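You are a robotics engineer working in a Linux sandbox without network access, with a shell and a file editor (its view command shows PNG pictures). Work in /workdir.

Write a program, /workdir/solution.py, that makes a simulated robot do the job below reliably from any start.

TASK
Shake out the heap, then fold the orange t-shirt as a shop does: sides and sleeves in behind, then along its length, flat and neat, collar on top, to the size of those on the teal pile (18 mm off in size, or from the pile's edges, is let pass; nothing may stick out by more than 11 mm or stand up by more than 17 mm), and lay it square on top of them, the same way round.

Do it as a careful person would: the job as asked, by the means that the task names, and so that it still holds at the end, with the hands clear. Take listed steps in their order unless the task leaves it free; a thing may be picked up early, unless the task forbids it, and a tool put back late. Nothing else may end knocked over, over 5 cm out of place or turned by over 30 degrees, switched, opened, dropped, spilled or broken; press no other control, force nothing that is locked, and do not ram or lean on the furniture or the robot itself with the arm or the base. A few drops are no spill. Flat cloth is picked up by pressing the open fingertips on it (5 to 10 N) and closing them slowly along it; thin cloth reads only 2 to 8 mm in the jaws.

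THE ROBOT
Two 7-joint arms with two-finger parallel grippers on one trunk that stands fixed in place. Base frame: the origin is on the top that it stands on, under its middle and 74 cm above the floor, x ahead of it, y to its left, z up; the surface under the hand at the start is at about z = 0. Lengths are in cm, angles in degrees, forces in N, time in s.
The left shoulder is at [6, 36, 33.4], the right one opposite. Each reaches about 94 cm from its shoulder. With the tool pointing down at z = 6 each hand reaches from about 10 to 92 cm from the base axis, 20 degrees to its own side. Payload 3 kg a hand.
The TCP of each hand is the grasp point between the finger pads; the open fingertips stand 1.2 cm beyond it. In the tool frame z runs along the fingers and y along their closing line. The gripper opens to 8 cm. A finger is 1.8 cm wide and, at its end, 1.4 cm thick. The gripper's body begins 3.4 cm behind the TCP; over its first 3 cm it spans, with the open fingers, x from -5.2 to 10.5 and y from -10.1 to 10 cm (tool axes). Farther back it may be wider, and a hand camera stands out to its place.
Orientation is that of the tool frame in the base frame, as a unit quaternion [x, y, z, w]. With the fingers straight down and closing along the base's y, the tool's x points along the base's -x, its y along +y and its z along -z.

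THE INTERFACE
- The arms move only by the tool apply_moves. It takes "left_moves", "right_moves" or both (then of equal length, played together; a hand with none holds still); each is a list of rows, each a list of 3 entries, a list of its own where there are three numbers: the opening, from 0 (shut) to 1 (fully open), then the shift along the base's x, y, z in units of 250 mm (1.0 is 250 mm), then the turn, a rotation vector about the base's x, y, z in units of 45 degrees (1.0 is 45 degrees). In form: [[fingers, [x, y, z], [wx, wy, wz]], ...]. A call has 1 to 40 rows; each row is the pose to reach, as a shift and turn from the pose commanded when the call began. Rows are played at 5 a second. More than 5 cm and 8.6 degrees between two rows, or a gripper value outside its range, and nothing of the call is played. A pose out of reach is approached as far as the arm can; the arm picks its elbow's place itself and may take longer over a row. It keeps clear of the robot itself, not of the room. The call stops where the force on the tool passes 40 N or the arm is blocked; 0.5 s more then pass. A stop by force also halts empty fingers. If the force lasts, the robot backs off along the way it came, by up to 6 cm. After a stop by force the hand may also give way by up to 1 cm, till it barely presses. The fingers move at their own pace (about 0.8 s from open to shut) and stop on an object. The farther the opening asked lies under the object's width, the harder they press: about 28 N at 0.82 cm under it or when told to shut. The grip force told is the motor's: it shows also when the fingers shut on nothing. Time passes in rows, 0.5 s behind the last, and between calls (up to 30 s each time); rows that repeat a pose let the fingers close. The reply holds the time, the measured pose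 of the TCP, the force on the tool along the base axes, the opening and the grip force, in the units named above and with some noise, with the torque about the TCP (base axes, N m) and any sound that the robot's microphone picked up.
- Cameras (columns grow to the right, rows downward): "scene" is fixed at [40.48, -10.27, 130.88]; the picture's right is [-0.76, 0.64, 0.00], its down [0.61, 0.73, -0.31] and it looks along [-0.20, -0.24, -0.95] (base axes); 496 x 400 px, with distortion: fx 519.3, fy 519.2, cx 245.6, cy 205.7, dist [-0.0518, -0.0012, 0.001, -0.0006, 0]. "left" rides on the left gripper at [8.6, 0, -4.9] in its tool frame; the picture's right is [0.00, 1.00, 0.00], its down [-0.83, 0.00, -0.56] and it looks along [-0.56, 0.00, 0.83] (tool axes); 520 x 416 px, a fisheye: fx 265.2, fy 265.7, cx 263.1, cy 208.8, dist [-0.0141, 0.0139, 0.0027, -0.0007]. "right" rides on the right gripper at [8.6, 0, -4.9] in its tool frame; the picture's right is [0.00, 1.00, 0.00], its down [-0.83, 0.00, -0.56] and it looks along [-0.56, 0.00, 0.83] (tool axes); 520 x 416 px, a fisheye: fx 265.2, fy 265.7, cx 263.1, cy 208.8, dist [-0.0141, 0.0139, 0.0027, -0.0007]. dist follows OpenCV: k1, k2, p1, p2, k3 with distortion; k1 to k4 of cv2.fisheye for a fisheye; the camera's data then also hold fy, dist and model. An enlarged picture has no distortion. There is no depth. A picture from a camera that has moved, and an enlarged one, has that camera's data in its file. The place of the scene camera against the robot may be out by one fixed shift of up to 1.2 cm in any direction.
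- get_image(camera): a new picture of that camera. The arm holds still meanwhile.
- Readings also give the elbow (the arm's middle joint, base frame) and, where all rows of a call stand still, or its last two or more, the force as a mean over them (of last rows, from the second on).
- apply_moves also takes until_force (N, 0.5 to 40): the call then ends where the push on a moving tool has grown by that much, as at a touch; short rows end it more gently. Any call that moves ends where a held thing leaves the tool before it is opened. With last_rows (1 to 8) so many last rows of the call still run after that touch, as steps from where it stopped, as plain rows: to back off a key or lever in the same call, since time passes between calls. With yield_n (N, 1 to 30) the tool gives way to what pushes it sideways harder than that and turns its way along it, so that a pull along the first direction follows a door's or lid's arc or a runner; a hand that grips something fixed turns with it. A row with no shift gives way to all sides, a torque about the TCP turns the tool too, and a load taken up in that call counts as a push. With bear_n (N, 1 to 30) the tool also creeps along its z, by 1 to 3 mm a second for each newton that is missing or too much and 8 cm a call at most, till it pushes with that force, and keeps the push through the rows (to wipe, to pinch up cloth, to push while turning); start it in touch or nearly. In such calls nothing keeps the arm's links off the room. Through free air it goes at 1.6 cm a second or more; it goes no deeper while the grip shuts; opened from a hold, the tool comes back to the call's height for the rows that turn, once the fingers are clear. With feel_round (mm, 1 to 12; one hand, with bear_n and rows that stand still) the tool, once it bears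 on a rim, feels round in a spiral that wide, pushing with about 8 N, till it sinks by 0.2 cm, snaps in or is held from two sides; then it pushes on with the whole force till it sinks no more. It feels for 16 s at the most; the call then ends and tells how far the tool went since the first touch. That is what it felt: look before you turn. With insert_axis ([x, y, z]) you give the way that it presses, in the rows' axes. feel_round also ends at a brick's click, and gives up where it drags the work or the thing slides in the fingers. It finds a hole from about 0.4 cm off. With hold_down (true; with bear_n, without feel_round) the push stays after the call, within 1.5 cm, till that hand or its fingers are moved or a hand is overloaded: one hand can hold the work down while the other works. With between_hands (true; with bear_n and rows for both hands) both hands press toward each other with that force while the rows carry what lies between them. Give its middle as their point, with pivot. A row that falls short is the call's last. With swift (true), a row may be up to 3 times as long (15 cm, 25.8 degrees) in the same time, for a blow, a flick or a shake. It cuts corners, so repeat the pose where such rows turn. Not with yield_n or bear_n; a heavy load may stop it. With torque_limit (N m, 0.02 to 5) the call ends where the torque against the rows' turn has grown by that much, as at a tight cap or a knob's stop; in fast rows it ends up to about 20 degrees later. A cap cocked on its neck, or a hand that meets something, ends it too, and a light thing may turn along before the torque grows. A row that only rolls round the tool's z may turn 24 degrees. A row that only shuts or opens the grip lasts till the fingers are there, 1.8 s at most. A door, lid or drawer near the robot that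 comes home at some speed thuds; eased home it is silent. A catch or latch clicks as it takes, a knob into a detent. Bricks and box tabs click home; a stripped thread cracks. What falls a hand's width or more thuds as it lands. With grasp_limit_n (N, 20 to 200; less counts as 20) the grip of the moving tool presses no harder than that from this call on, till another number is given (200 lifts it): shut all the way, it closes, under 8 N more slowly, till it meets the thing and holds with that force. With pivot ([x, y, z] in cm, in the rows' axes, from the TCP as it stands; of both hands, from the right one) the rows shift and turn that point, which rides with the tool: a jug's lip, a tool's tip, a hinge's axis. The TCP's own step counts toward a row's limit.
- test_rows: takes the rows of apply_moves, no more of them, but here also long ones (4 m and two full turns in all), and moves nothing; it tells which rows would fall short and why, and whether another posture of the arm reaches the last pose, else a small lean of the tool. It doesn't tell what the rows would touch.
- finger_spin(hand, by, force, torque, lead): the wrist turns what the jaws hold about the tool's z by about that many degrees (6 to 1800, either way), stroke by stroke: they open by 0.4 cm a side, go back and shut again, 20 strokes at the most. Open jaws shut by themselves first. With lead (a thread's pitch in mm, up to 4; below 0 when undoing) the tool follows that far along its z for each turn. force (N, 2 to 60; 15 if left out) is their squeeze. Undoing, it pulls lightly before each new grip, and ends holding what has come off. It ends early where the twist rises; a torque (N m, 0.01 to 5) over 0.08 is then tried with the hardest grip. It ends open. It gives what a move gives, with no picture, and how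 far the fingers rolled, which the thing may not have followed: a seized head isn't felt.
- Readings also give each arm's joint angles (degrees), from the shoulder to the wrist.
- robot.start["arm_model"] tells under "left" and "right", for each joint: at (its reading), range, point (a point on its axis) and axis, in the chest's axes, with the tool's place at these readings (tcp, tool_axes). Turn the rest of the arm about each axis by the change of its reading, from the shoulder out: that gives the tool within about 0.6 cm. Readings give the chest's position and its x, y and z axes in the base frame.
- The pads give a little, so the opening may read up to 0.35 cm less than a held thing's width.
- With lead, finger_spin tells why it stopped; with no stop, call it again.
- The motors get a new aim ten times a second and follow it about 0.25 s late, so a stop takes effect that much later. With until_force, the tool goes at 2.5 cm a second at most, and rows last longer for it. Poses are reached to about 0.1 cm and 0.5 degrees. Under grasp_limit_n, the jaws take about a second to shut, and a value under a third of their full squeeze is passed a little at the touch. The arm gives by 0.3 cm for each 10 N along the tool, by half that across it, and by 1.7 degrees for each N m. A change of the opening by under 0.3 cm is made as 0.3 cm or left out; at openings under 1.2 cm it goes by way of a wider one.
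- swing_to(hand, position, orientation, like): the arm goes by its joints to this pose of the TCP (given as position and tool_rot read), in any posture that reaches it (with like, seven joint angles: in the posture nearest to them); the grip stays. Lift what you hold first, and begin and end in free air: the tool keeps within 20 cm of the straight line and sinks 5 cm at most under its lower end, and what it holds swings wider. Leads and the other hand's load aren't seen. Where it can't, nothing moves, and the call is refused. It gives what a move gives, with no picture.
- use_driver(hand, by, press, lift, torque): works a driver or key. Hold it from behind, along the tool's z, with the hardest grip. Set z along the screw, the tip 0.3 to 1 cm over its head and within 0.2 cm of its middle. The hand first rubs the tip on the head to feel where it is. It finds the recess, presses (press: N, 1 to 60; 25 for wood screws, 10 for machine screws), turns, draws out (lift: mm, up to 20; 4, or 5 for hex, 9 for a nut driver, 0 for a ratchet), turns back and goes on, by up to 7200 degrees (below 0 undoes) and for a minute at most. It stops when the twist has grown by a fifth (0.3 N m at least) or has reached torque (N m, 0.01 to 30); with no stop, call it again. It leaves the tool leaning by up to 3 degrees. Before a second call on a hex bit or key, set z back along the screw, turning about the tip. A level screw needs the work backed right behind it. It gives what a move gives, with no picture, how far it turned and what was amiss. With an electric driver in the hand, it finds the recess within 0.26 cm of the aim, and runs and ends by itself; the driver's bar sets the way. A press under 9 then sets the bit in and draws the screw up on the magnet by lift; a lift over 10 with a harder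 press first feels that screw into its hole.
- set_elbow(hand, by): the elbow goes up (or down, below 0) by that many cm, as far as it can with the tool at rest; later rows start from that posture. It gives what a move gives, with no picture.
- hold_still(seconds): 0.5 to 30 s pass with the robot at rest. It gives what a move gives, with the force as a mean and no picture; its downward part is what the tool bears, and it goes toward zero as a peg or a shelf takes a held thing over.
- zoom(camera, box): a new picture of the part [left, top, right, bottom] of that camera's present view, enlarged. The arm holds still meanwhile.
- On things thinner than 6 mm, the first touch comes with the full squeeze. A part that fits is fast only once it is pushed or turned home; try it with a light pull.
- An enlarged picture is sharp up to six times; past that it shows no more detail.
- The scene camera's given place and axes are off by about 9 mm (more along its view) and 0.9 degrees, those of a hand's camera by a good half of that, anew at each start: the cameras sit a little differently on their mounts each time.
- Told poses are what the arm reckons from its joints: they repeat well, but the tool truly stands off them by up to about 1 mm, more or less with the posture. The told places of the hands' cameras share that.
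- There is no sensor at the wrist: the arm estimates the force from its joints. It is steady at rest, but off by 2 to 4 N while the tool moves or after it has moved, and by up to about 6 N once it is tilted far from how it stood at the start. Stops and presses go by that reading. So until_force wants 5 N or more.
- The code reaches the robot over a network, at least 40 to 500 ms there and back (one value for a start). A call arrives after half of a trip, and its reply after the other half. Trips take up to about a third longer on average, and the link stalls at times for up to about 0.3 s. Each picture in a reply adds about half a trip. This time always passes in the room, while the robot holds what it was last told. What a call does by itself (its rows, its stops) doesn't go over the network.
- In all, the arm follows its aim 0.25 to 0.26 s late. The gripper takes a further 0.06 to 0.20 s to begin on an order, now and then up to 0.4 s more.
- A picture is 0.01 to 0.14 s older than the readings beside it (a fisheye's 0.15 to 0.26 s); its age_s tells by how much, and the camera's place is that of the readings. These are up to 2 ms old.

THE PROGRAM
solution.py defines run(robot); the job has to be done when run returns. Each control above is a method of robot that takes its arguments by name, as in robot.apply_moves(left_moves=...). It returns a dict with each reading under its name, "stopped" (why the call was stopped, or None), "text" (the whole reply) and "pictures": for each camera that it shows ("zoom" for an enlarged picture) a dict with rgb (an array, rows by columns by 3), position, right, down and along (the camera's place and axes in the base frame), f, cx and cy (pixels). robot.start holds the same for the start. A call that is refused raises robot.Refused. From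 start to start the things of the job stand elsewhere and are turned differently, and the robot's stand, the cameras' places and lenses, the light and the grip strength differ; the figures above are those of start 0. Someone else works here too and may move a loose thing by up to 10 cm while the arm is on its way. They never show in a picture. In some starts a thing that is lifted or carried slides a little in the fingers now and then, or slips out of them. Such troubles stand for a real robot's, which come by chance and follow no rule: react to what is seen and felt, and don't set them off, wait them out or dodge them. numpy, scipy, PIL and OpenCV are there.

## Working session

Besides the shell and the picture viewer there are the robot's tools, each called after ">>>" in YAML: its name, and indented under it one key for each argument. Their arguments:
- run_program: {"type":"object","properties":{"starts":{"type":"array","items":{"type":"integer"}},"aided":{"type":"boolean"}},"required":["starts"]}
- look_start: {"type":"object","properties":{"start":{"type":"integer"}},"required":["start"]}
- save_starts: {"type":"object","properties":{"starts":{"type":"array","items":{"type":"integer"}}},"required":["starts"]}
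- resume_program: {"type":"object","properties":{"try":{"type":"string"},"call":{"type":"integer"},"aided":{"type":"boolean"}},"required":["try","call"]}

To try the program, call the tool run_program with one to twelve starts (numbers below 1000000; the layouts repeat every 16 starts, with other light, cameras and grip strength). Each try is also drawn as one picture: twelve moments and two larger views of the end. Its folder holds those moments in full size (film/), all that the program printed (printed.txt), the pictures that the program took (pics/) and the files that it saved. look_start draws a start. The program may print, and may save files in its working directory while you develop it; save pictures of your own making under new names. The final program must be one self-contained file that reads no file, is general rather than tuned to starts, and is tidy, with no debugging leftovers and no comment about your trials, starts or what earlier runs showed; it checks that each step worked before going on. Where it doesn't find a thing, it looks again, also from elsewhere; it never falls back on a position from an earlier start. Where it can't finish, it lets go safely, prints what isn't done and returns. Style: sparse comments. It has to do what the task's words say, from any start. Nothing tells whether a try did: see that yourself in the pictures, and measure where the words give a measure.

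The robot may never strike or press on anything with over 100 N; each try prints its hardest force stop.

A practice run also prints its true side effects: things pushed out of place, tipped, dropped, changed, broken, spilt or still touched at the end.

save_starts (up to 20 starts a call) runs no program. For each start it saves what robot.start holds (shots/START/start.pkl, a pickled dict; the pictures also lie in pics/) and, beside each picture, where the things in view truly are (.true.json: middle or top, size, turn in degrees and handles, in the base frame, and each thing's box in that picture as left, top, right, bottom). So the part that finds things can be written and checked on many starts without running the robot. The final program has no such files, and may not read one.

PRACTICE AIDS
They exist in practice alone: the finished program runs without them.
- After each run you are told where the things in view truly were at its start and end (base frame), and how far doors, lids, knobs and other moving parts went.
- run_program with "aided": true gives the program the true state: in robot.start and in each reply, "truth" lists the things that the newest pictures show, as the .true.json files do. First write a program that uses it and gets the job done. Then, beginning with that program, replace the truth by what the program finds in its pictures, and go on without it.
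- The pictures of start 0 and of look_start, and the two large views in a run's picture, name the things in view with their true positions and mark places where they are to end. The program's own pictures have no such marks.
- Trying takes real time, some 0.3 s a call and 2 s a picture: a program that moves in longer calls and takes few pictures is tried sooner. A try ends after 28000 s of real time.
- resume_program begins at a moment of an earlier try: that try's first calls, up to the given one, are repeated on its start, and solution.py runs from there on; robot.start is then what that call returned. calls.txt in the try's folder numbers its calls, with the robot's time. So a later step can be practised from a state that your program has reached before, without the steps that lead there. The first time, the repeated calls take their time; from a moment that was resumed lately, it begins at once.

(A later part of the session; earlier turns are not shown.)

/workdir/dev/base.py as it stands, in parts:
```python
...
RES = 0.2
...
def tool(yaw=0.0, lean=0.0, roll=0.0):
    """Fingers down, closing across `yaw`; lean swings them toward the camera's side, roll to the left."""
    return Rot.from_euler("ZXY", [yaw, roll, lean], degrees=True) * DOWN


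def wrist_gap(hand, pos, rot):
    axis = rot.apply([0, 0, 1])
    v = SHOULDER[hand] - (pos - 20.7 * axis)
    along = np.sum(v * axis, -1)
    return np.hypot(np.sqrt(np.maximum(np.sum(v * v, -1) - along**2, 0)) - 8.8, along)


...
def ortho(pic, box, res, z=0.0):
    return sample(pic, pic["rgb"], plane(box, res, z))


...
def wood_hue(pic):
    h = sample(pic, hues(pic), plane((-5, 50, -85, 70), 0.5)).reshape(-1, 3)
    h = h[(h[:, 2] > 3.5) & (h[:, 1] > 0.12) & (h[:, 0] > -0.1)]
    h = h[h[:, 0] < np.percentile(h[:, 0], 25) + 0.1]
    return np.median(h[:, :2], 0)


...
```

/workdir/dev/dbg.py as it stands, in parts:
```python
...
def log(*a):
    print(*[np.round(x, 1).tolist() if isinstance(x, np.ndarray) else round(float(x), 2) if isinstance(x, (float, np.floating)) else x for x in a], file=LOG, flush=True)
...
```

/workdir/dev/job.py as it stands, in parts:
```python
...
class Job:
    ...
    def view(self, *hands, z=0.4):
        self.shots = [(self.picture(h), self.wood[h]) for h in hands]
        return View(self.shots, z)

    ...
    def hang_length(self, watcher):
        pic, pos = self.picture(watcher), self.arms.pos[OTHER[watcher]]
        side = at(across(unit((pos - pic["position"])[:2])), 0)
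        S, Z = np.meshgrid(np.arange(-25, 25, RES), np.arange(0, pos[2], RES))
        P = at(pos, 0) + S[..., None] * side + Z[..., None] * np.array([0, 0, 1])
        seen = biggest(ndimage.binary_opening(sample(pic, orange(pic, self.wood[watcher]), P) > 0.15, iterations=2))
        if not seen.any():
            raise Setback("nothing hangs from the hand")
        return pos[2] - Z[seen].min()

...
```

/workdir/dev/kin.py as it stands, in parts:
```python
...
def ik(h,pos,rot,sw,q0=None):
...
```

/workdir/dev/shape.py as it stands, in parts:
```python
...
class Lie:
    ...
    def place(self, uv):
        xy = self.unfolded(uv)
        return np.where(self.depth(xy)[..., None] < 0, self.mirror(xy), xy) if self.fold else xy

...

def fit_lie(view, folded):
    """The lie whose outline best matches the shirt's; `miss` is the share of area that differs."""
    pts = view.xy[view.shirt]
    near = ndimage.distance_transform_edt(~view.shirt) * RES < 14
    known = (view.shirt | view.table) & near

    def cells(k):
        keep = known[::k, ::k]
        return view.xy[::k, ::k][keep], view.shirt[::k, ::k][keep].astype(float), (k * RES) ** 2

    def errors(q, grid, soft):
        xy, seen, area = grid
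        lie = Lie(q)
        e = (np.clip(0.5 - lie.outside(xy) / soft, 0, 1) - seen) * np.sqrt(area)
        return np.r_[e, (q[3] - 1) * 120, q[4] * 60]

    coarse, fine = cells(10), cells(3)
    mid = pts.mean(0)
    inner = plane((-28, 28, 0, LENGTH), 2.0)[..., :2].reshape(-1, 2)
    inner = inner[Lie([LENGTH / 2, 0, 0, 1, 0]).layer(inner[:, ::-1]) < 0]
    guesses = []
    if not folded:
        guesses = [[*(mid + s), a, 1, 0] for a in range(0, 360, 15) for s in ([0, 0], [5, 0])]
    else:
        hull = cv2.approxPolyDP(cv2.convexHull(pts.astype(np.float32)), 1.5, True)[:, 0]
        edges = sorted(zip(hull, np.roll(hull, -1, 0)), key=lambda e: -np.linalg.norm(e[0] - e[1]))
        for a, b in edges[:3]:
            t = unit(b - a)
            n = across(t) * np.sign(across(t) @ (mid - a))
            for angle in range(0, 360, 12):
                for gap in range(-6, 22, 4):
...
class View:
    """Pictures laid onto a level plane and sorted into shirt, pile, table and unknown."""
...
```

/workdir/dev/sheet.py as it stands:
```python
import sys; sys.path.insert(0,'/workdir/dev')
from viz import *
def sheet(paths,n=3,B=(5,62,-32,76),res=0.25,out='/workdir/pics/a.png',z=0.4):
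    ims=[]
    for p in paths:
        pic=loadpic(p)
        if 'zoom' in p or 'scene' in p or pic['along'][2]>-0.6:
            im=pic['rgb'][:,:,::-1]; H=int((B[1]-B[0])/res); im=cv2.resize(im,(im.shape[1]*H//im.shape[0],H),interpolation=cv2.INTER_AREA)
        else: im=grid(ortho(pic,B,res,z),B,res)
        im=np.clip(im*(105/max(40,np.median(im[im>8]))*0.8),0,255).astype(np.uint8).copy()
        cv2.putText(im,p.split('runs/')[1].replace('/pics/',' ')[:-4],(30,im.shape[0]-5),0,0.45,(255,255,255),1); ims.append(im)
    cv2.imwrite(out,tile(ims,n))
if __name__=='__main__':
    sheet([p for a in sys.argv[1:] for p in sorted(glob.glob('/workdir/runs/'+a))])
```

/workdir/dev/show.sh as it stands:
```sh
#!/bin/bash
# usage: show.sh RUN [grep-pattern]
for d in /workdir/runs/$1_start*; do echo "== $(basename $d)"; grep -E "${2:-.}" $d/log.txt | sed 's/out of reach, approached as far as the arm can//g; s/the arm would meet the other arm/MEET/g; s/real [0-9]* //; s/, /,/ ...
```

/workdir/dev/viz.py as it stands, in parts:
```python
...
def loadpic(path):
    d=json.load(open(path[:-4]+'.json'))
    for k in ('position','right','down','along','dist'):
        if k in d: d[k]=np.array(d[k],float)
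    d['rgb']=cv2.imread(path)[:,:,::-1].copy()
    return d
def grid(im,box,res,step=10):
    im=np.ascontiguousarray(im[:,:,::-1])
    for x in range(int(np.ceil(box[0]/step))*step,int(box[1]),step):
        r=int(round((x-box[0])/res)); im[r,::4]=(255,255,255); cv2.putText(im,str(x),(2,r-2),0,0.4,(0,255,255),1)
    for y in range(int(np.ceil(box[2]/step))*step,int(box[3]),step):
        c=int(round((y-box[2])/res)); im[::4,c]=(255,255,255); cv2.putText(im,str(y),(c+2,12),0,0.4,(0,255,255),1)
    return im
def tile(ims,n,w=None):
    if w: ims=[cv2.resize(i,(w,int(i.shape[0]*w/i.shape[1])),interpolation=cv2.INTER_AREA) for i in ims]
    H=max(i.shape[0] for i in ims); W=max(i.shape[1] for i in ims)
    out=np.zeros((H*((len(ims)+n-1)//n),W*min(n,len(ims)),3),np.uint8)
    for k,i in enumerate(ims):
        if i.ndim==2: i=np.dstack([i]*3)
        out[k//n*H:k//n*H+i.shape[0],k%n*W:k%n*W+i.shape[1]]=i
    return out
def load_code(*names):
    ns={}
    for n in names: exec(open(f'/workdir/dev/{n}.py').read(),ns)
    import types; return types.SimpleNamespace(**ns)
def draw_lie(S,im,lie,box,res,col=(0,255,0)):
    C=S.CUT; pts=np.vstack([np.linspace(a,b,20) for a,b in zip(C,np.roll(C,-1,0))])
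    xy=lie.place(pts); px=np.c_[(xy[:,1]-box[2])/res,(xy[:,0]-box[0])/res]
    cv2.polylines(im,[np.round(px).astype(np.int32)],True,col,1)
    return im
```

```bash
cd /workdir; dev/show.sh 014 "pinch|length|^lie|^open |span|SHORT|strip|shifted|inner" 170 | sed 's/np.float64//g; s/real [0-9]*//' | grep -v "open grips" | awk '{ if ($1=="pinch") print "  p",$2,$3,"L",$8,"R",$12; else print }' | tr '\n' '|' | sed 's/== /\n/g' | cut -c1-1100
cat > dev/looks.py <<'E'
import sys; sys.path.insert(0,'/workdir/dev')
from sheet import *
run=sys.argv[1]; starts=sys.argv[2].split(','); n=int(sys.argv[3]) if len(sys.argv)>3 else 6; last=len(sys.argv)>4
ims=[]; B=(10,60,0,68); res=0.27 if n>4 else 0.2
for s in starts:
    row=[]
    for p in sorted(glob.glob(f'/workdir/runs/{run}_start{s}/pics/*_left.png'))[1:]:
        pic=loadpic(p)
        if pic['position'][2]>45 and abs(pic['position'][1]-33)<3 and int(os.path.basename(p)[:3])>4:
            im=grid(ortho(pic,B,res,0.5),B,res)
            im=np.clip(im*(105/max(40,np.median(im[im>8]))*0.9),0,255).astype(np.uint8).copy()
            cv2.putText(im,s+':'+os.path.basename(p)[:3],(30,im.shape[0]-5),0,0.45,(255,255,255),1); row.append(im)
    row=row[-n:] if last else row[:n]
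    ims+=row+[np.zeros((10,10,3),np.uint8)]*(n-len(row))
cv2.imwrite('/workdir/pics/a.png',tile(ims,n))
E
python dev/looks.py 014 0,1,2,3,4,5
```

```text
014_start0|  p 0.50 7 L 8.0 R 0.47|length 54.4|  p 0.55 7 L 0.65 R 0.43|lie [24.5,37.6,127.1,1.0,0.0,-9.9,-6.0] miss 0.13|  p 0.50 7 L 0.4 R 0.43|span 34.76|open [46.6,26.2,177.3,1.0,0.0] miss 0.37|
014_start1|  p 0.50 7 L 8.0 R 0.34|length 58.6|  p 0.55 7 L 0.34 R 0.34|lie [11.8,35.7,185.7,1.0,0.0,-6.4,4.9] miss 0.14|  p 0.50 7 L 7.97 R 0.37|length 58.4|  p 0.55 7 L 0.47 R 0.34|lie [17.5,39.6,107.3,1.0,0.0,-16.4,-1.0] miss 0.13|  p 0.50 7 L 0.62 R 0.37|span 31.14|open [45.0,29.5,176.5,1.0,0.0] miss 0.19|
014_start10|  p 0.50 7 L 8.0 R 0.34|length 52.6|  p 0.55 7 L 0.35 R 0.34|lie [25.1,32.3,126.1,1.0,0.0,-8.6,-7.4] miss 0.06|  p 0.50 7 L 0.29 R 0.83|span 39.61|open [39.6,32.3,92.8,1.0,-0.0] miss 0.11|SHORT sim 100.4 L [48.7,53.2,1.5] 1.02 0.3 R [50.9,15.4,1.7] 1.23 1.8 stopped in row 5 (right hand): the held thing left the tool; the commanded pose is now the measured |  p 0.60 11 L 1.02 R 1.23|span 36.77|
014_start11|  p 0.50 7 L 8.0 R 0.31|length 53.0|  p 0.55 7 L 0.47 R 0.31|lie [23.3,35.9,120.7,1.0,0.0,-8.3,-7.0] miss 0.11|  p 0.50 7 L 0.43 R 0.43|span 35.55|open [41.3,31.7,97.9,1.0,0.0] miss 0.24|  p 0.80 11 L 0.39 R 0.23|span 31.14|inner edge [17.3,36.5] 95.71 sleeve [48.9,29.8] 30.81 hem [45.5,56.2] 30.02|  p 0.45 7 L 0.35 R 0.23|strip widths 21.87 16.2 length 48.41 heading 98.01 ends [31.6,9.5] [24.8,57.4]|shifted widths 21.99 16.21 length 47.56 heading 89.38 ends [37.6,8.0] [38.1,55.6]|
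014_start2|  p 0.50 7 L 8.0 R 0.29|length 54.2|  p 0.55 7 L 0.45 R 0.29|lie [21.6,25.9,137.7,1.0,0.0,5.9,-6.6] miss 0.1|
014_start3|  p 0.50 7 L 8.01 R 0.32|length 53.0|  p 0.55 7 L 0.41 R 0.32|lie [26.2,30.4,128.9,1.0,0.0,-7.5,-8.3] miss 0.08|SHORT sim 67.8 L [22.7,57.7,1.7] 0.31 0.3 R [46.7,25.8,1.6] 0.37 3.2 stopped in row 6 (left hand): the force on the tool passed its limit at 40 N (the readings are from a|  p 0.50 7 L 0.31 R 0.37|span 38.01|open [39.3,31.1,92.5,1.0,-0.0] miss 0.18|  p 0.45 11 L 0.78 R 0.83|span 36.91|SHORT sim 105.1 L [48.3,50.8,9.0] 0.41 -3.1 R [50.2,15.1,9.0] 0.0 1.5 stopped in row 2 (right hand): the held thing left the tool; the commanded pose is now the measured |
014_start4|  p 0.50 7 L 8.01 R 0.44|length 51.2|  p 0.55 7 L 0.42 R 0.42|lie [24.3,29.2,132.4,1.0,0.0,-3.0,-7.3] miss 0.05|  p 0.50 7 L 0.32 R 0.42|span 38.15|open [40.2,32.5,99.1,1.0,0.0] miss 0.1|  p 0.60 11 L 0.54 R 0.0|  p 0.75 11 L 0.37 R 0.2|span 37.93|inner edge [19.3,36.6] 85.58 sleeve [49.4,31.0] 30.37 hem [44.6,57.1] 23.65|  p 0.45 7 L 0.26 R 0.24|strip widths 20.98 18.24 length 47.12 heading 88.09 ends [29.5,13.3] [31.0,60.4]|shifted widths 20.86 18.37 length 46.04 heading 90.51 ends [38.1,6.9] [37.7,52.9]|
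014_start5|SHORT sim 9.3 L [44.0,33.0,48.0] 7.99 0.9 R [35.7,-40.2,1.4] 2.0 1.9 stopped in row 4 (right hand): the force on the tool passed its limit at 40 N (the readings are from |  p 0.50 7 L 7.99 R 2.0|length 55.8|  p 0.55 7 L 0.33 R 0.3|lie [25.4,32.6,132.9,1.0,0.0,-3.6,-6.9] miss 0.07|SHORT sim 60.3 L [20.6,59.0,1.5] 1.0 10.5 R [46.6,29.3,1.6] 0.93 0.0 stopped in row 5 (left hand): the force on the tool passed its limit at 40 N (the readings are from a|  p 0.50 7 L 1.0 R 0.93|span 36.29|open [63.8,17.4,137.3,1.0,0.0] miss 0.6|
014_start6|  p 0.50 7 L 7.99 R 0.31|length 53.2|SHORT sim 39.8 L [35.6,29.4,1.6] 0.29 -0.5 R [38.0,6.0,29.1] 0.31 -1.4 stopped in row 6 (left hand): the force on the tool passed its limit at 40 N (the readings are from|  p 0.55 7 L 0.29 R 0.31|lie [25.3,30.7,133.0,1.0,0.0,-4.4,-6.5] miss 0.05|  p 0.50 7 L 0.27 R 0.4|span 38.76|open [41.4,34.7,97.6,1.0,0.0] miss 0.11|  p 0.45 7 L 0.85 R 0.0|  p 0.60 7 L 0.85 R 0.22|span 33.27|inner edge [18.7,39.1] 87.14 sleeve [48.9,29.9] 30.61 hem [42.6,59.3] 22.91|  p 0.45 7 L 0.32 R 0.23|strip widths 19.85 17.85 length 46.01 heading 88.57 ends [28.7,15.2] [29.8,61.2]|shifted widths 20.49 17.68 length 45.75 heading 90.55 ends [38.1,9.6] [37.7,55.3]|
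014_start7|  p 0.50 7 L 8.0 R 0.28|length 55.4|  p 0.55 7 L 0.35 R 0.25|lie [7.2,34.3,175.0,1.0,-0.0,-6.1,8.9] miss 0.09|  p 0.50 7 L 7.94 R 0.23|length 58.6|  p 0.55 7 L 0.53 R 0.23|lie [19.6,38.2,144.2,1.0,0.0,-4.5,-1.9] miss 0.09|  p 0.50 7 L 7.99 R 0.4|length 57.2|  p 0.55 7 L 0.35 R 0.38|lie [24.8,33.6,131.7,1.0,-0.0,-5.2,-5.5] miss 0.1|  p 0.50 7 L 0.28 R 0.35|span 35.86|open [46.1,27.9,175.0,1.0,0.0] miss 0.26|
014_start8|  p 0.50 7 L 8.0 R 0.35|length 51.0|  p 0.55 7 L 0.35 R 0.31|lie [24.2,28.0,131.7,1.0,0.0,-0.3,-7.6] miss 0.06|SHORT sim 58.0 L [18.8,54.5,1.5] 3.0 -0.4 R [47.0,24.6,1.6] 2.03 1.0 stopped in row 4 (left hand): the force on the tool passed its limit at 40 N (the readings are from a|  p 0.50 7 L 3.0 R 2.03|span 38.02|open [26.2,27.8,134.0,0.9,0.0] miss 0.21|
014_start9|  p 0.50 7 L 7.99 R 0.36|length 50.6|  p 0.55 7 L 0.4 R 0.36|lie [23.7,26.8,132.1,1.0,0.0,-4.3,-6.9] miss 0.06|  p 0.50 7 L 0.26 R 0.33|span 36.48|open [39.2,32.5,94.8,1.0,-0.0] miss 0.12|  p 0.45 11 L 0.76 R 0.73|span 35.86|SHORT sim 109.5 L [47.3,53.0,9.0] 0.36 -1.9 R [50.8,15.6,8.8] 0.0 -0.1 stopped in row 2 (right hand): the held thing left the tool; the commanded pose is now the measured|
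```

View /workdir/pics/a.png

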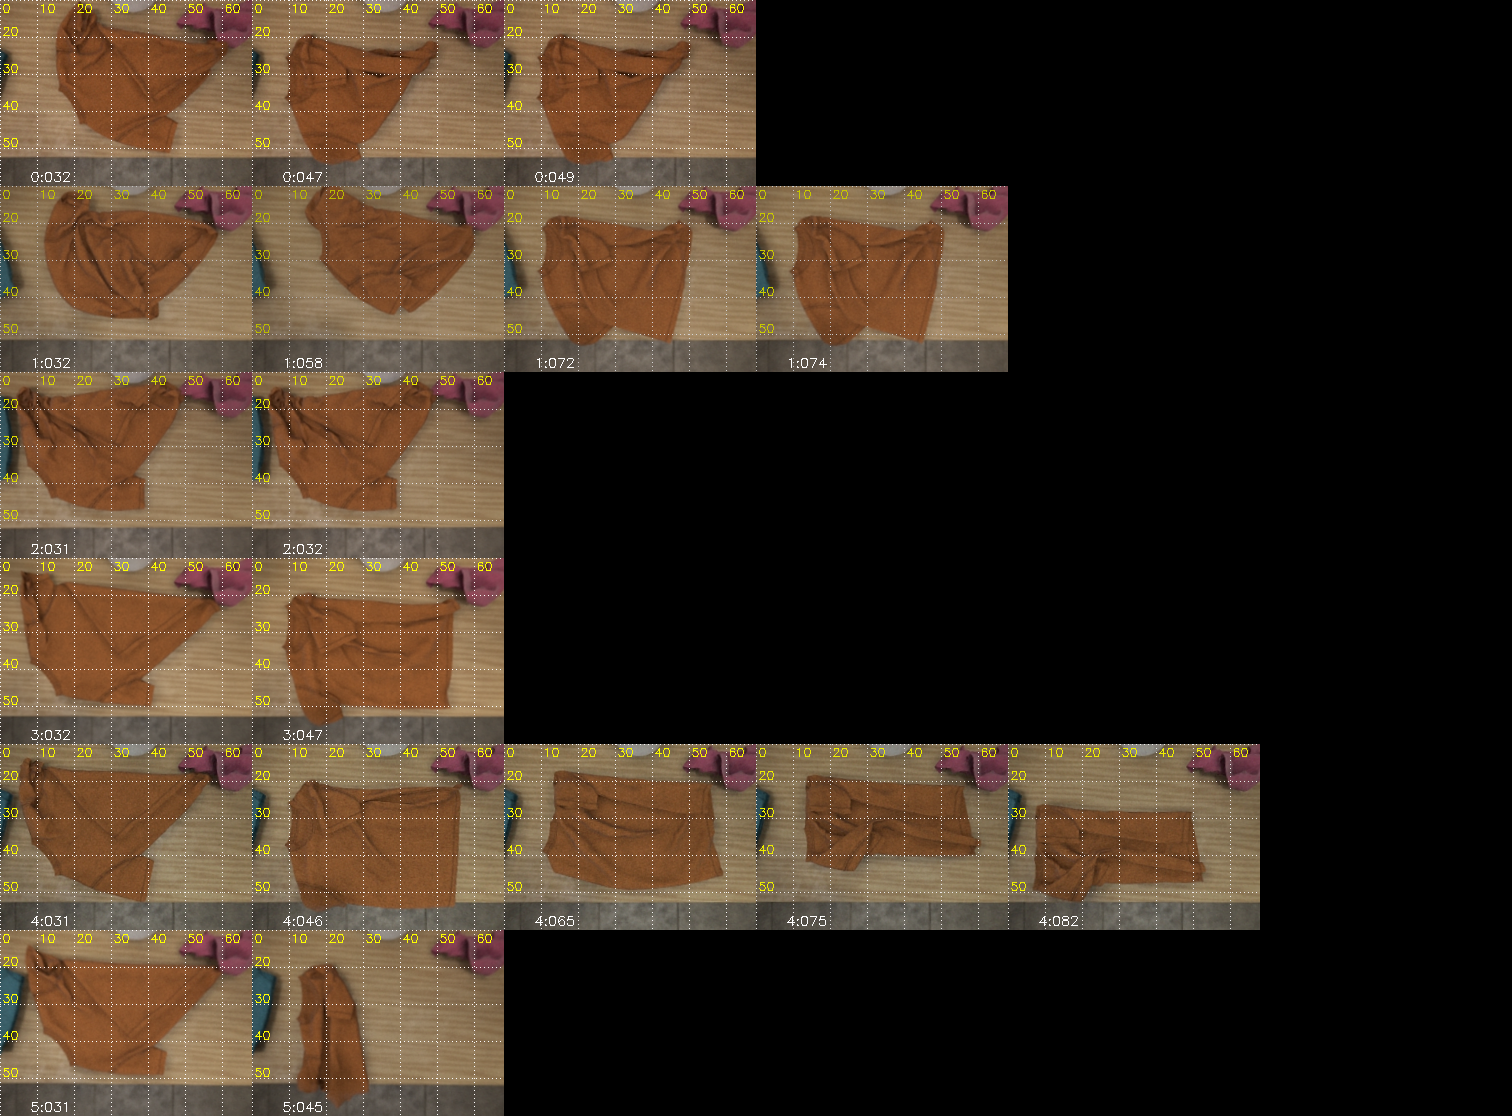

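```bash
cd /workdir; python dev/looks.py 014 6,7,8,9,10,11; dev/show.sh 014 "SHORT" 420 | grep SHORT | cut -c1-20,100-420 | head -4; grep -n "" runs/014_start8/calls.txt | sed -n 31,36p | cut -c1-300
```

```text
SHORT sim 100.4 L [4: the held thing left the tool; the commanded pose is now the measured one ['stopped in row 5 (right hand): the held thing left the tool; the commanded pose is now the measured one']
SHORT sim 67.8 L [22the force on the tool passed its limit at 40 N (the readings are from after the stop); the commanded pose is now the measured one ['stops so far: 1,the hardest at 40 N','stopped in row 6 (left hand): the force on the tool passed its limit at 40 N (the readings are from after the stop); the commanded pose is now the meas
SHORT sim 105.1 L [4: the held thing left the tool; the commanded pose is now the measured one ['stops so far: 1,the hardest at 40 N','stopped in row 2 (right hand): the held thing left the tool; the commanded pose is now the measured one']
SHORT sim 9.3 L [44. the force on the tool passed its limit at 40 N (the readings are from after the stop); the commanded pose is now the measured one ['stops so far: 1,the hardest at 40 N','stopped in row 4 (right hand): the force on the tool passed its limit at 40 N (the readings are from after the stop); the commanded pose is now the me
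31:31 72.2 s apply_moves
32:32 76.1 s apply_moves
33:33 76.2 s get_image
34:34 77.2 s zoom
35:35 77.5 s get_image
36:36 77.7 s get_image
```

View /workdir/pics/a.png

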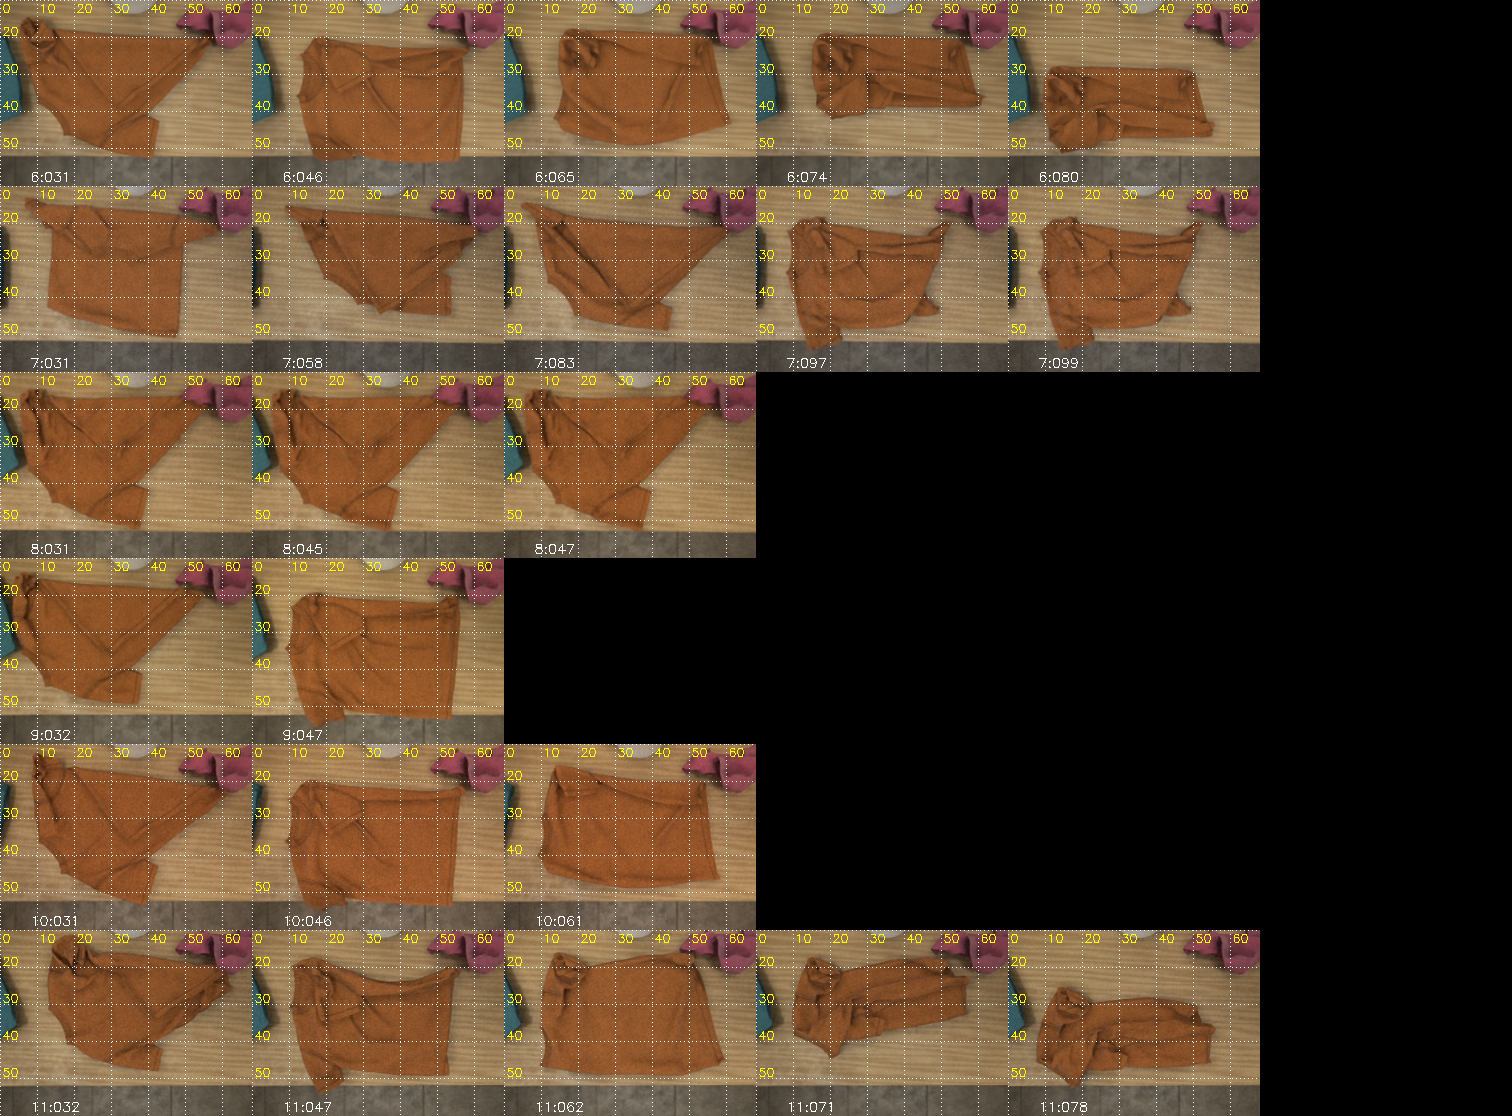

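```bash
cd /workdir; grep -l "40 N" runs/0*/log.txt | tr '\n' ' '; echo; for r in 009 010 013; do echo $r $(cat runs/${r}_*/log.txt | grep -c "^pinch") ; done; grep -h "^pinch" runs/013_*/log.txt | cut -c1-130 | head -20; grep -h -A1 "^laid" runs/014_start{4,6}/log.txt | cut -c1-200; python dev/sheet.py '014_start9/pics/04[78]*.png' '014_start4/pics/046*.png' '014_start4/pics/065*.png' '014_start4/pics/075*.png' '014_start6/pics/074*.png'; ls runs/014_start4/film
```

```text
runs/014_start3/log.txt runs/014_start5/log.txt runs/014_start6/log.txt runs/014_start8/log.txt 
009 8
010 1
013 27
pinch real 54 sim 15.7 L [35.0, -40.6, 1.9] 0.22 5.1 R [25.0, -70.0, 42.0] 8.0 0.0  
pinch real 264 sim 46.7 L [38.0, 46.1, 35.1] 0.19 -0.2 R [35.5, 20.4, 1.5] 0.47 7.1  
pinch real 445 sim 73.6 L [48.6, 23.1, 1.5] 0.19 5.8 R [19.4, 6.7, 3.3] 0.37 -0.4  
pinch real 596 sim 104.6 L [31.7, 46.3, 1.7] 0.22 7.7 R [36.4, 9.6, 1.7] 0.74 7.4  
pinch real 692 sim 124.2 L [50.3, 47.6, 1.5] 0.31 6.9 R [45.6, 11.1, 1.8] 0.34 7.8  
pinch real 840 sim 161.4 L [44.0, 29.3, 1.8] 0.0 7.3 R [30.0, 30.5, 1.6] 0.19 8.0  
pinch real 883 sim 167.4 L [43.8, 29.3, 1.8] 0.31 6.3 R [30.0, 30.5, 1.6] 0.19 8.1  
pinch real 82 sim 13.5 L [43.9, 33.0, 48.0] 8.0 -1.8 R [35.9, -40.6, 1.5] 0.34 6.6  
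pinch real 267 sim 39.5 L [33.2, 23.8, 1.8] 0.62 7.1 R [38.0, 6.0, 31.7] 0.34 0.3  
pinch real 113 sim 19.3 L [35.6, -40.8, 1.9] 0.29 7.1 R [25.0, -70.0, 42.0] 7.99 1.2  
pinch real 309 sim 46.2 L [38.0, 46.0, 30.2] 0.29 -1.3 R [33.6, 19.4, 1.6] 0.68 5.9  
pinch real 486 sim 76.3 L [19.0, 10.1, 1.7] 0.65 7.1 R [37.9, -38.2, 37.6] 7.96 0.3  
pinch real 670 sim 101.6 L [37.8, 46.0, 22.2] 0.65 1.0 R [43.8, 22.0, 1.7] 0.68 6.9  
pinch real 854 sim 126.5 L [39.5, 32.0, 1.5] 0.47 6.6 R [38.0, 5.9, 28.4] 0.65 -1.1  
pinch real 1056 sim 151.8 L [48.2, 24.7, 1.5] 0.22 8.4 R [19.5, 10.0, 3.0] 0.65 -1.5  
pinch real 1193 sim 180.7 L [34.8, 44.6, 1.7] 0.36 7.0 R [44.4, 9.0, 1.7] 0.72 7.4  
pinch real 96 sim 19.8 L [35.2, -40.1, 2.0] 0.32 7.3 R [25.0, -70.0, 42.0] 8.01 -0.3  
pinch real 291 sim 48.2 L [38.0, 46.2, 35.9] 0.32 -1.8 R [42.8, 24.4, 1.6] 0.46 7.5  
pinch real 83 sim 13.2 L [44.0, 33.0, 48.0] 7.99 -0.7 R [35.7, -40.8, 1.5] 0.31 7.2  
pinch real 251 sim 35.9 L [36.9, 26.8, 2.0] 0.47 7.3 R [38.0, 6.0, 33.9] 0.31 -1.4  
laid real 808 sim 77.3 L [23.0, 55.0, 2.5] 0.31 -0.1 R [22.0, 16.8, 2.2] 0.37 -0.6  
    joints [-49.8, 10.6, 1.2, 167.3, -0.8, 20.4, 52.3] [49.7, 35.9, 20.7, 123.1, -27.9, 26.0, 92.5]
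--
laid real 1056 sim 114.5 L [22.4, 53.5, 2.4] 0.37 -1.6 R [17.6, 15.8, 2.2] 0.2 -2.3  
    joints [-19.2, 12.1, -22.7, 166.4, 13.8, 26.2, -152.6] [70.1, 31.4, 6.2, 128.6, -9.0, 20.7, 0.9]
--
laid real 823 sim 80.8 L [23.0, 58.6, 2.6] 0.27 -0.9 R [22.0, 19.8, 2.4] 0.4 0.6  ['stops so far: 1, the hardest at 40 N']
    joints [-44.4, 11.4, -6.3, 167.2, 7.9, 12.1, 41.7] [54.0, 38.2, 18.5, 117.4, -24.6, 28.2, 90.5]
--
laid real 1082 sim 120.3 L [22.3, 51.6, 2.4] 0.34 0.0 R [17.4, 18.5, 2.3] 0.22 0.0  ['stops so far: 1, the hardest at 40 N']
    joints [-19.6, 11.4, -19.9, 167.3, 10.5, 27.8, -57.2] [72.6, 33.8, 4.9, 123.4, -7.5, 23.2, 0.5]
00_0s.png
01_15s.png
02_30s.png
03_47s.png
04_60s.png
05_72s.png
06_84s.png
07_97s.png
08_110s.png
09_134s.png
10_149s.png
11_158s.png
```

View /workdir/runs/014_start4/film.png

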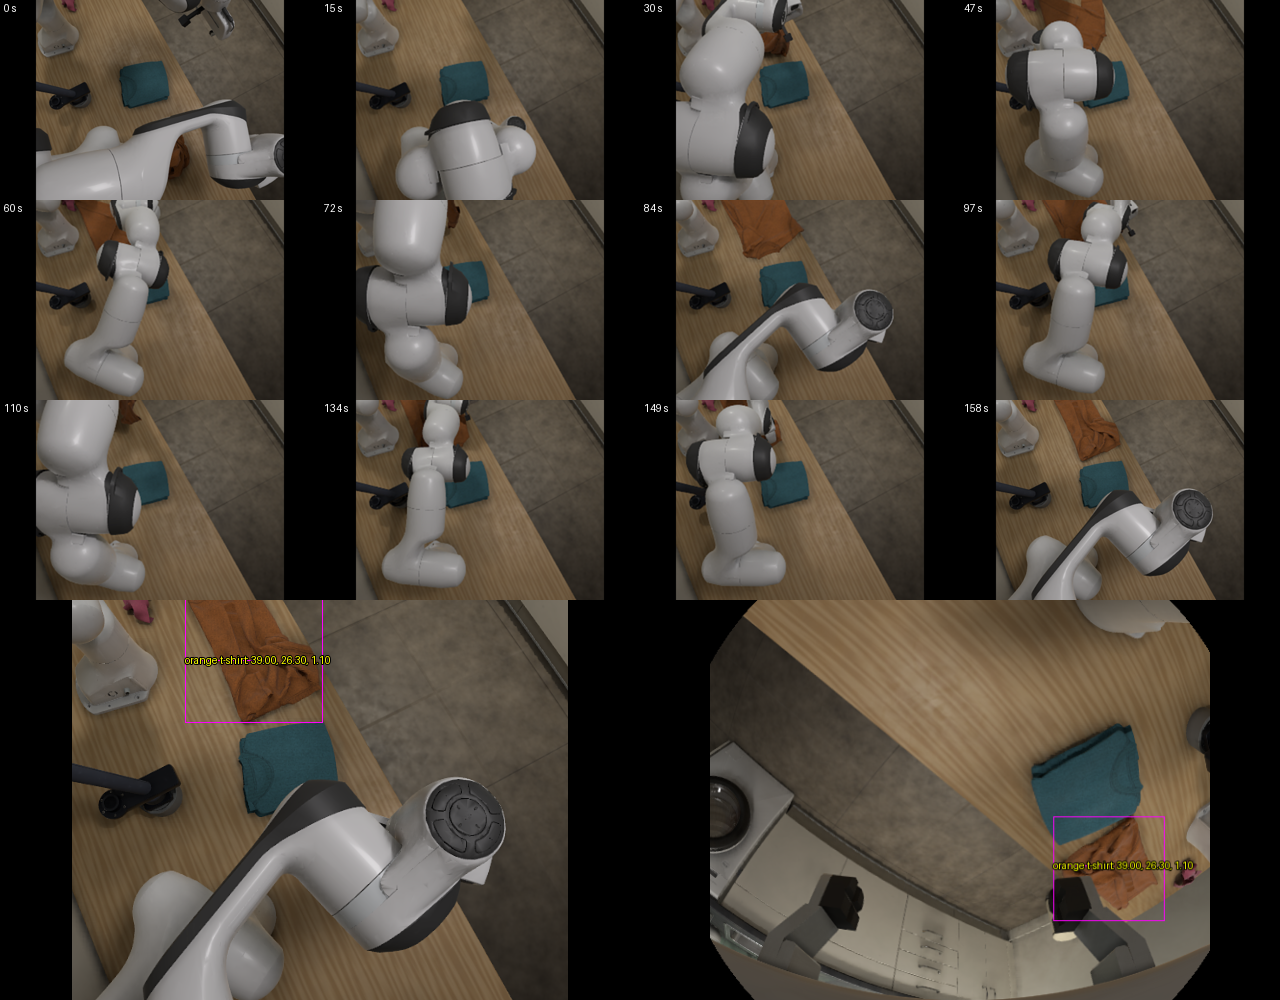

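```bash
cd /workdir; python - <<'E'
s=open('dev/shape.py').read()
s=s.replace('''def fit_lie(view, folded):
    """The lie whose outline best matches the shirt's; `miss` is the share of area that differs."""
    pts = view.xy[view.shirt]
    near = ndimage.distance_transform_edt(~view.shirt) * RES < 14
    known = (view.shirt | view.table) & near
''','''def fit_lie(view, folded, within=True, guesses=()):
    """The lie whose outline best matches the shirt's; `miss` is the share of area that differs."""
    pts = view.xy[view.shirt]
    near = ndimage.distance_transform_edt(~view.shirt) * RES < 14
    known = (view.shirt | view.table) & near & within
''')
s=s.replace('''    guesses = []
    if not folded:
        guesses = [[''','''    guesses = list(guesses)
    if guesses:
        pass
    elif not folded:
        guesses = [[''')
open('dev/shape.py','w').write(s)
E
cat > dev/t1.py <<'E'
import sys; sys.path.insert(0,'/workdir/dev')
from viz import *
S=load_code('base','shape')
ims=[];B=(10,60,0,68);res=0.16
for s,k in [(1,72),(3,47),(4,46),(6,46),(7,97),(9,47),(10,46),(11,47)]:
    pic=loadpic(f'/workdir/runs/014_start{s}/pics/{k:03d}_left.png')
    wood=S.wood_hue(loadpic(f'/workdir/runs/014_start{s}/pics/002_left.png'))
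    v=S.View([(pic,wood)]); pts=v.xy[v.shirt]
    within=(v.xy[...,0]>28)&(v.xy[...,0]<52)
    lie=S.fit_lie(v,False,within,[[x,pts[:,1].mean(),a,1,0] for x in (31,35,39) for a in (90,100)])
    L=open(f'/workdir/runs/014_start{s}/log.txt').read().split('\n'); i=[n for n,l in enumerate(L) if l.startswith('open [')][0]
    print(s,lie.q.round(2),round(lie.miss,3),lie.place([[0,1.3],[-15,45.5]]).round(1).tolist(),L[i-1][9:130])
    im=grid(ortho(pic,B,res,0.4),B,res); im=np.clip(im*(105/max(40,np.median(im[im>8]))*1.1),0,255).astype(np.uint8).copy()
    ims.append(draw_lie(S,im,lie,B,res))
cv2.imwrite('/workdir/pics/a.png',tile(ims,4))
E
python dev/t1.py
```

```text
1 [ 3.105e+01  3.091e+01  8.890e+01  9.700e-01 -1.000e-02] 0.235 [[30.5, 9.2], [46.1, 51.7]] [[45.6, 47.9, 0.2], [26.2, 51.4, 0.2], [32.5, 23.6, 2.4], [54.2, 20.9, -1.3], [28.3, 12.1, 0.2]] open 0.62 top 3.8
3 [ 3.279e+01  3.118e+01  8.487e+01  9.800e-01 -1.000e-02] 0.036 [[30.6, 9.4], [49.5, 51.1]] [[47.0, 53.6, 0.2], [22.7, 56.3, 0.2], [34.6, 19.0, 1.1], [54.3, 19.2, -0.2], [28.0, 10.6, 0.2]] open 0.71 top 3.7
4 [ 3.469e+01  3.243e+01  8.546e+01  9.900e-01 -1.000e-02] 0.012 [[32.7, 10.4], [51.4, 52.7]] [[53.1, 53.8, -0.9], [21.7, 55.5, 0.9], [33.2, 19.0, 1.2], [54.2, 17.7, -4.0], [31.3, 10.4, 0.2]] open 0.78 top 3.3
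6 [ 3.484e+01  3.468e+01  8.456e+01  9.700e-01 -1.000e-02] 0.039 [[32.4, 13.1], [51.6, 54.3]] [[53.1, 56.0, -1.0], [22.8, 58.0, 0.3], [34.1, 22.6, 0.7], [54.3, 20.0, -4.4], [30.2, 13.6, 0.2]] open 0.75 top 2.6
7 [3.040e+01 2.921e+01 9.310e+01 9.700e-01 1.000e-02] 0.204 [[31.9, 7.4], [43.5, 51.2]] [[42.6, 49.2, 0.7], [20.3, 51.5, 1.1], [33.7, 17.4, 2.7], [54.9, 13.9, -1.2], [28.7, 9.6, 0.2]] open 0.58 top 4.2
9 [ 3.433e+01  3.234e+01  8.340e+01  9.800e-01 -2.000e-02] 0.026 [[31.3, 10.5], [51.9, 51.9]] [[51.0, 53.9, 0.2], [21.2, 55.9, 0.2], [34.0, 21.3, 0.6], [54.6, 18.9, -0.3], [28.7, 11.2, 0.2]] open 0.76 top 3.6
10 [ 3.470e+01  3.225e+01  8.545e+01  9.800e-01 -1.000e-02] 0.019 [[32.7, 10.4], [51.3, 52.4]] [[52.4, 53.3, 0.2], [22.5, 56.5, 0.5], [33.6, 19.6, 1.1], [54.0, 17.8, -3.2], [30.3, 9.8, 0.2]] open 0.77 top 2.7
11 [ 3.092e+01  3.170e+01  8.370e+01  9.700e-01 -1.000e-02] 0.089 [[28.3, 10.1], [47.9, 51.1]] [[49.8, 53.4, 0.2], [22.1, 54.5, 1.4], [34.2, 19.7, 2.4], [52.5, 20.5, 0.1], [25.7, 12.6, 0.2]] open 0.63 top 4.0
```

View /workdir/pics/a.png

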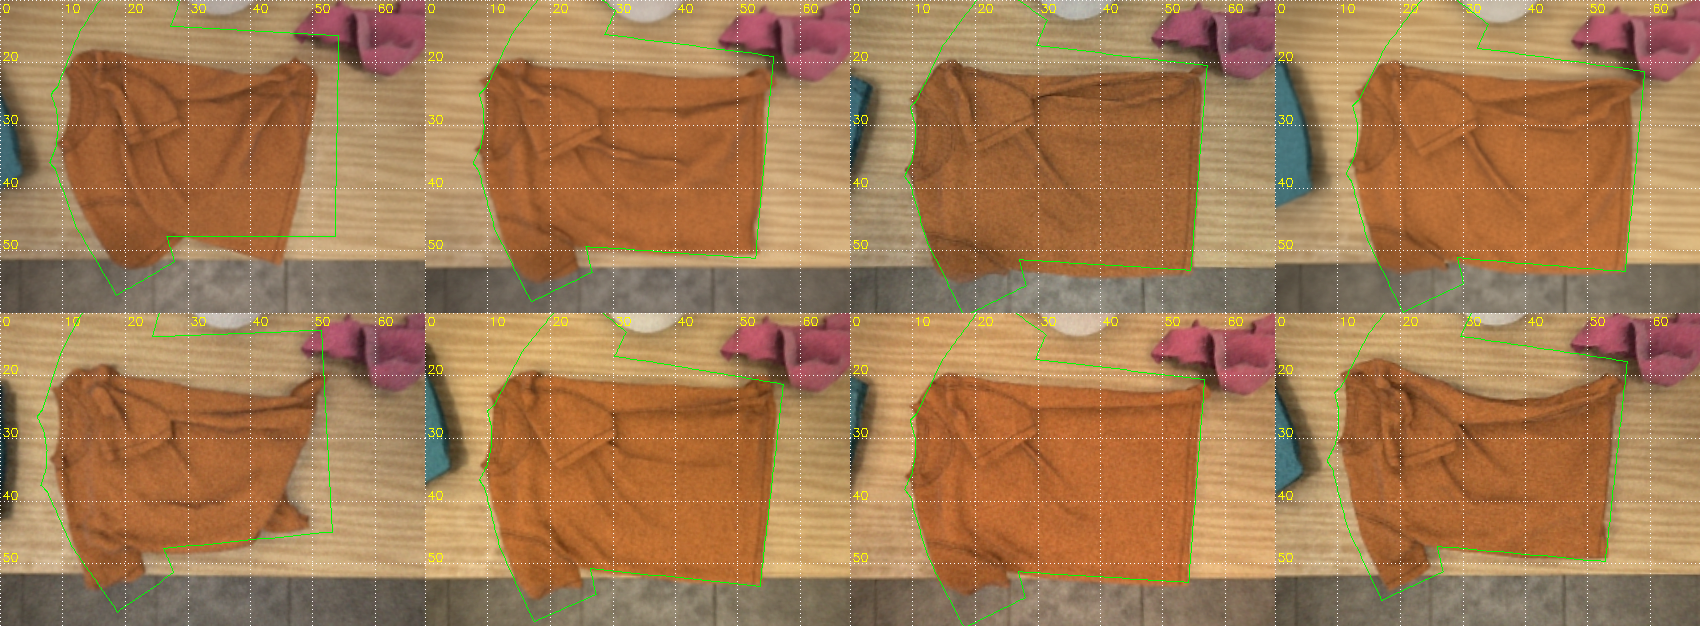

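```bash
cd /workdir; cat > dev/t2.py <<'E'
from kin import *
print(M['right']['range'])
for pos,yaw in [((21,-21.9,7.2),82),((21.8,-19.3,7.2),70),((20.5,-15.3,7.2),95)]:
  for lean,roll in [(-12,0),(-12,15),(-12,25),(-12,35),(0,0),(0,20)]:
    rot=tool(yaw,lean,-roll)
    out=[]
    for sw in (-90,-70,-50,-25,0,25,50,70,90):
        q,c=ik('right',np.array(pos),rot,sw)
        out.append('%d'%q[3] if c<0.02 else '-')
    print(pos,lean,roll,rot.apply([0,0,1]).round(2),'gap %.1f'%wrist_gap('right',np.array(pos),rot),out)
E
cd dev; time python t2.py
```

```text
[[-164.0, 164.0], [-99.0, 99.0], [-164.0, 164.0], [6.0, 174.0], [-164.0, 164.0], [-33.0, 179.0], [-209.0, 119.0]]
(21, -21.9, 7.2) -12 0 [ 0.03  0.21 -0.98] gap 11.3 ['-', '-', '-', '-', '-', '-', '-', '-', '-']
(21, -21.9, 7.2) -12 15 [ 0.28  0.17 -0.94] gap 10.9 ['-', '-', '-', '-', '172', '-', '-', '-', '-']
(21, -21.9, 7.2) -12 25 [ 0.44  0.15 -0.89] gap 11.2 ['-', '-', '-', '-', '-', '-', '-', '-', '-']
(21, -21.9, 7.2) -12 35 [ 0.58  0.13 -0.8 ] gap 11.0 ['-', '-', '173', '-', '-', '-', '-', '-', '-']
(21, -21.9, 7.2) 0 0 [ 0.  0. -1.] gap 13.0 ['-', '-', '-', '171', '-', '-', '-', '-', '-']
(21, -21.9, 7.2) 0 20 [ 0.34 -0.05 -0.94] gap 11.2 ['-', '-', '-', '173', '-', '-', '-', '-', '-']
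(21.8, -19.3, 7.2) -12 0 [ 0.07  0.2  -0.98] gap 12.9 ['-', '-', '-', '-', '169', '-', '-', '-', '-']
(21.8, -19.3, 7.2) -12 15 [ 0.31  0.11 -0.94] gap 12.4 ['-', '-', '-', '171', '171', '-', '-', '-', '-']
(21.8, -19.3, 7.2) -12 25 [ 0.46  0.05 -0.89] gap 12.4 ['-', '-', '-', '-', '-', '-', '-', '-', '-']
(21.8, -19.3, 7.2) -12 35 [ 0.6  0.  -0.8] gap 12.7 ['-', '-', '173', '173', '-', '-', '-', '-', '-']
(21.8, -19.3, 7.2) 0 0 [ 0.  0. -1.] gap 15.2 ['-', '-', '-', '-', '-', '165', '-', '-', '-']
(21.8, -19.3, 7.2) 0 20 [ 0.32 -0.12 -0.94] gap 14.2 ['-', '-', '172', '-', '-', '-', '-', '-', '-']
(20.5, -15.3, 7.2) -12 0 [-0.02  0.21 -0.98] gap 15.2 ['-', '-', '-', '173', '170', '172', '-', '-', '-']
(20.5, -15.3, 7.2) -12 15 [ 0.23  0.23 -0.94] gap 14.0 ['-', '-', '-', '170', '164', '173', '-', '-', '-']
(20.5, -15.3, 7.2) -12 25 [ 0.39  0.24 -0.89] gap 13.9 ['-', '-', '173', '-', '171', '-', '-', '-', '-']
(20.5, -15.3, 7.2) -12 35 [ 0.54  0.26 -0.8 ] gap 14.0 ['-', '173', '169', '-', '-', '-', '-', '-', '-']
(20.5, -15.3, 7.2) 0 0 [ 0.  0. -1.] gap 17.4 ['173', '172', '172', '173', '-', '173', '172', '172', '173']
(20.5, -15.3, 7.2) 0 20 [ 0.34  0.03 -0.94] gap 14.9 ['-', '-', '173', '169', '172', '-', '-', '-', '-']
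real	2m33.484s
user	2m32.818s
sys	0m0.112s
```

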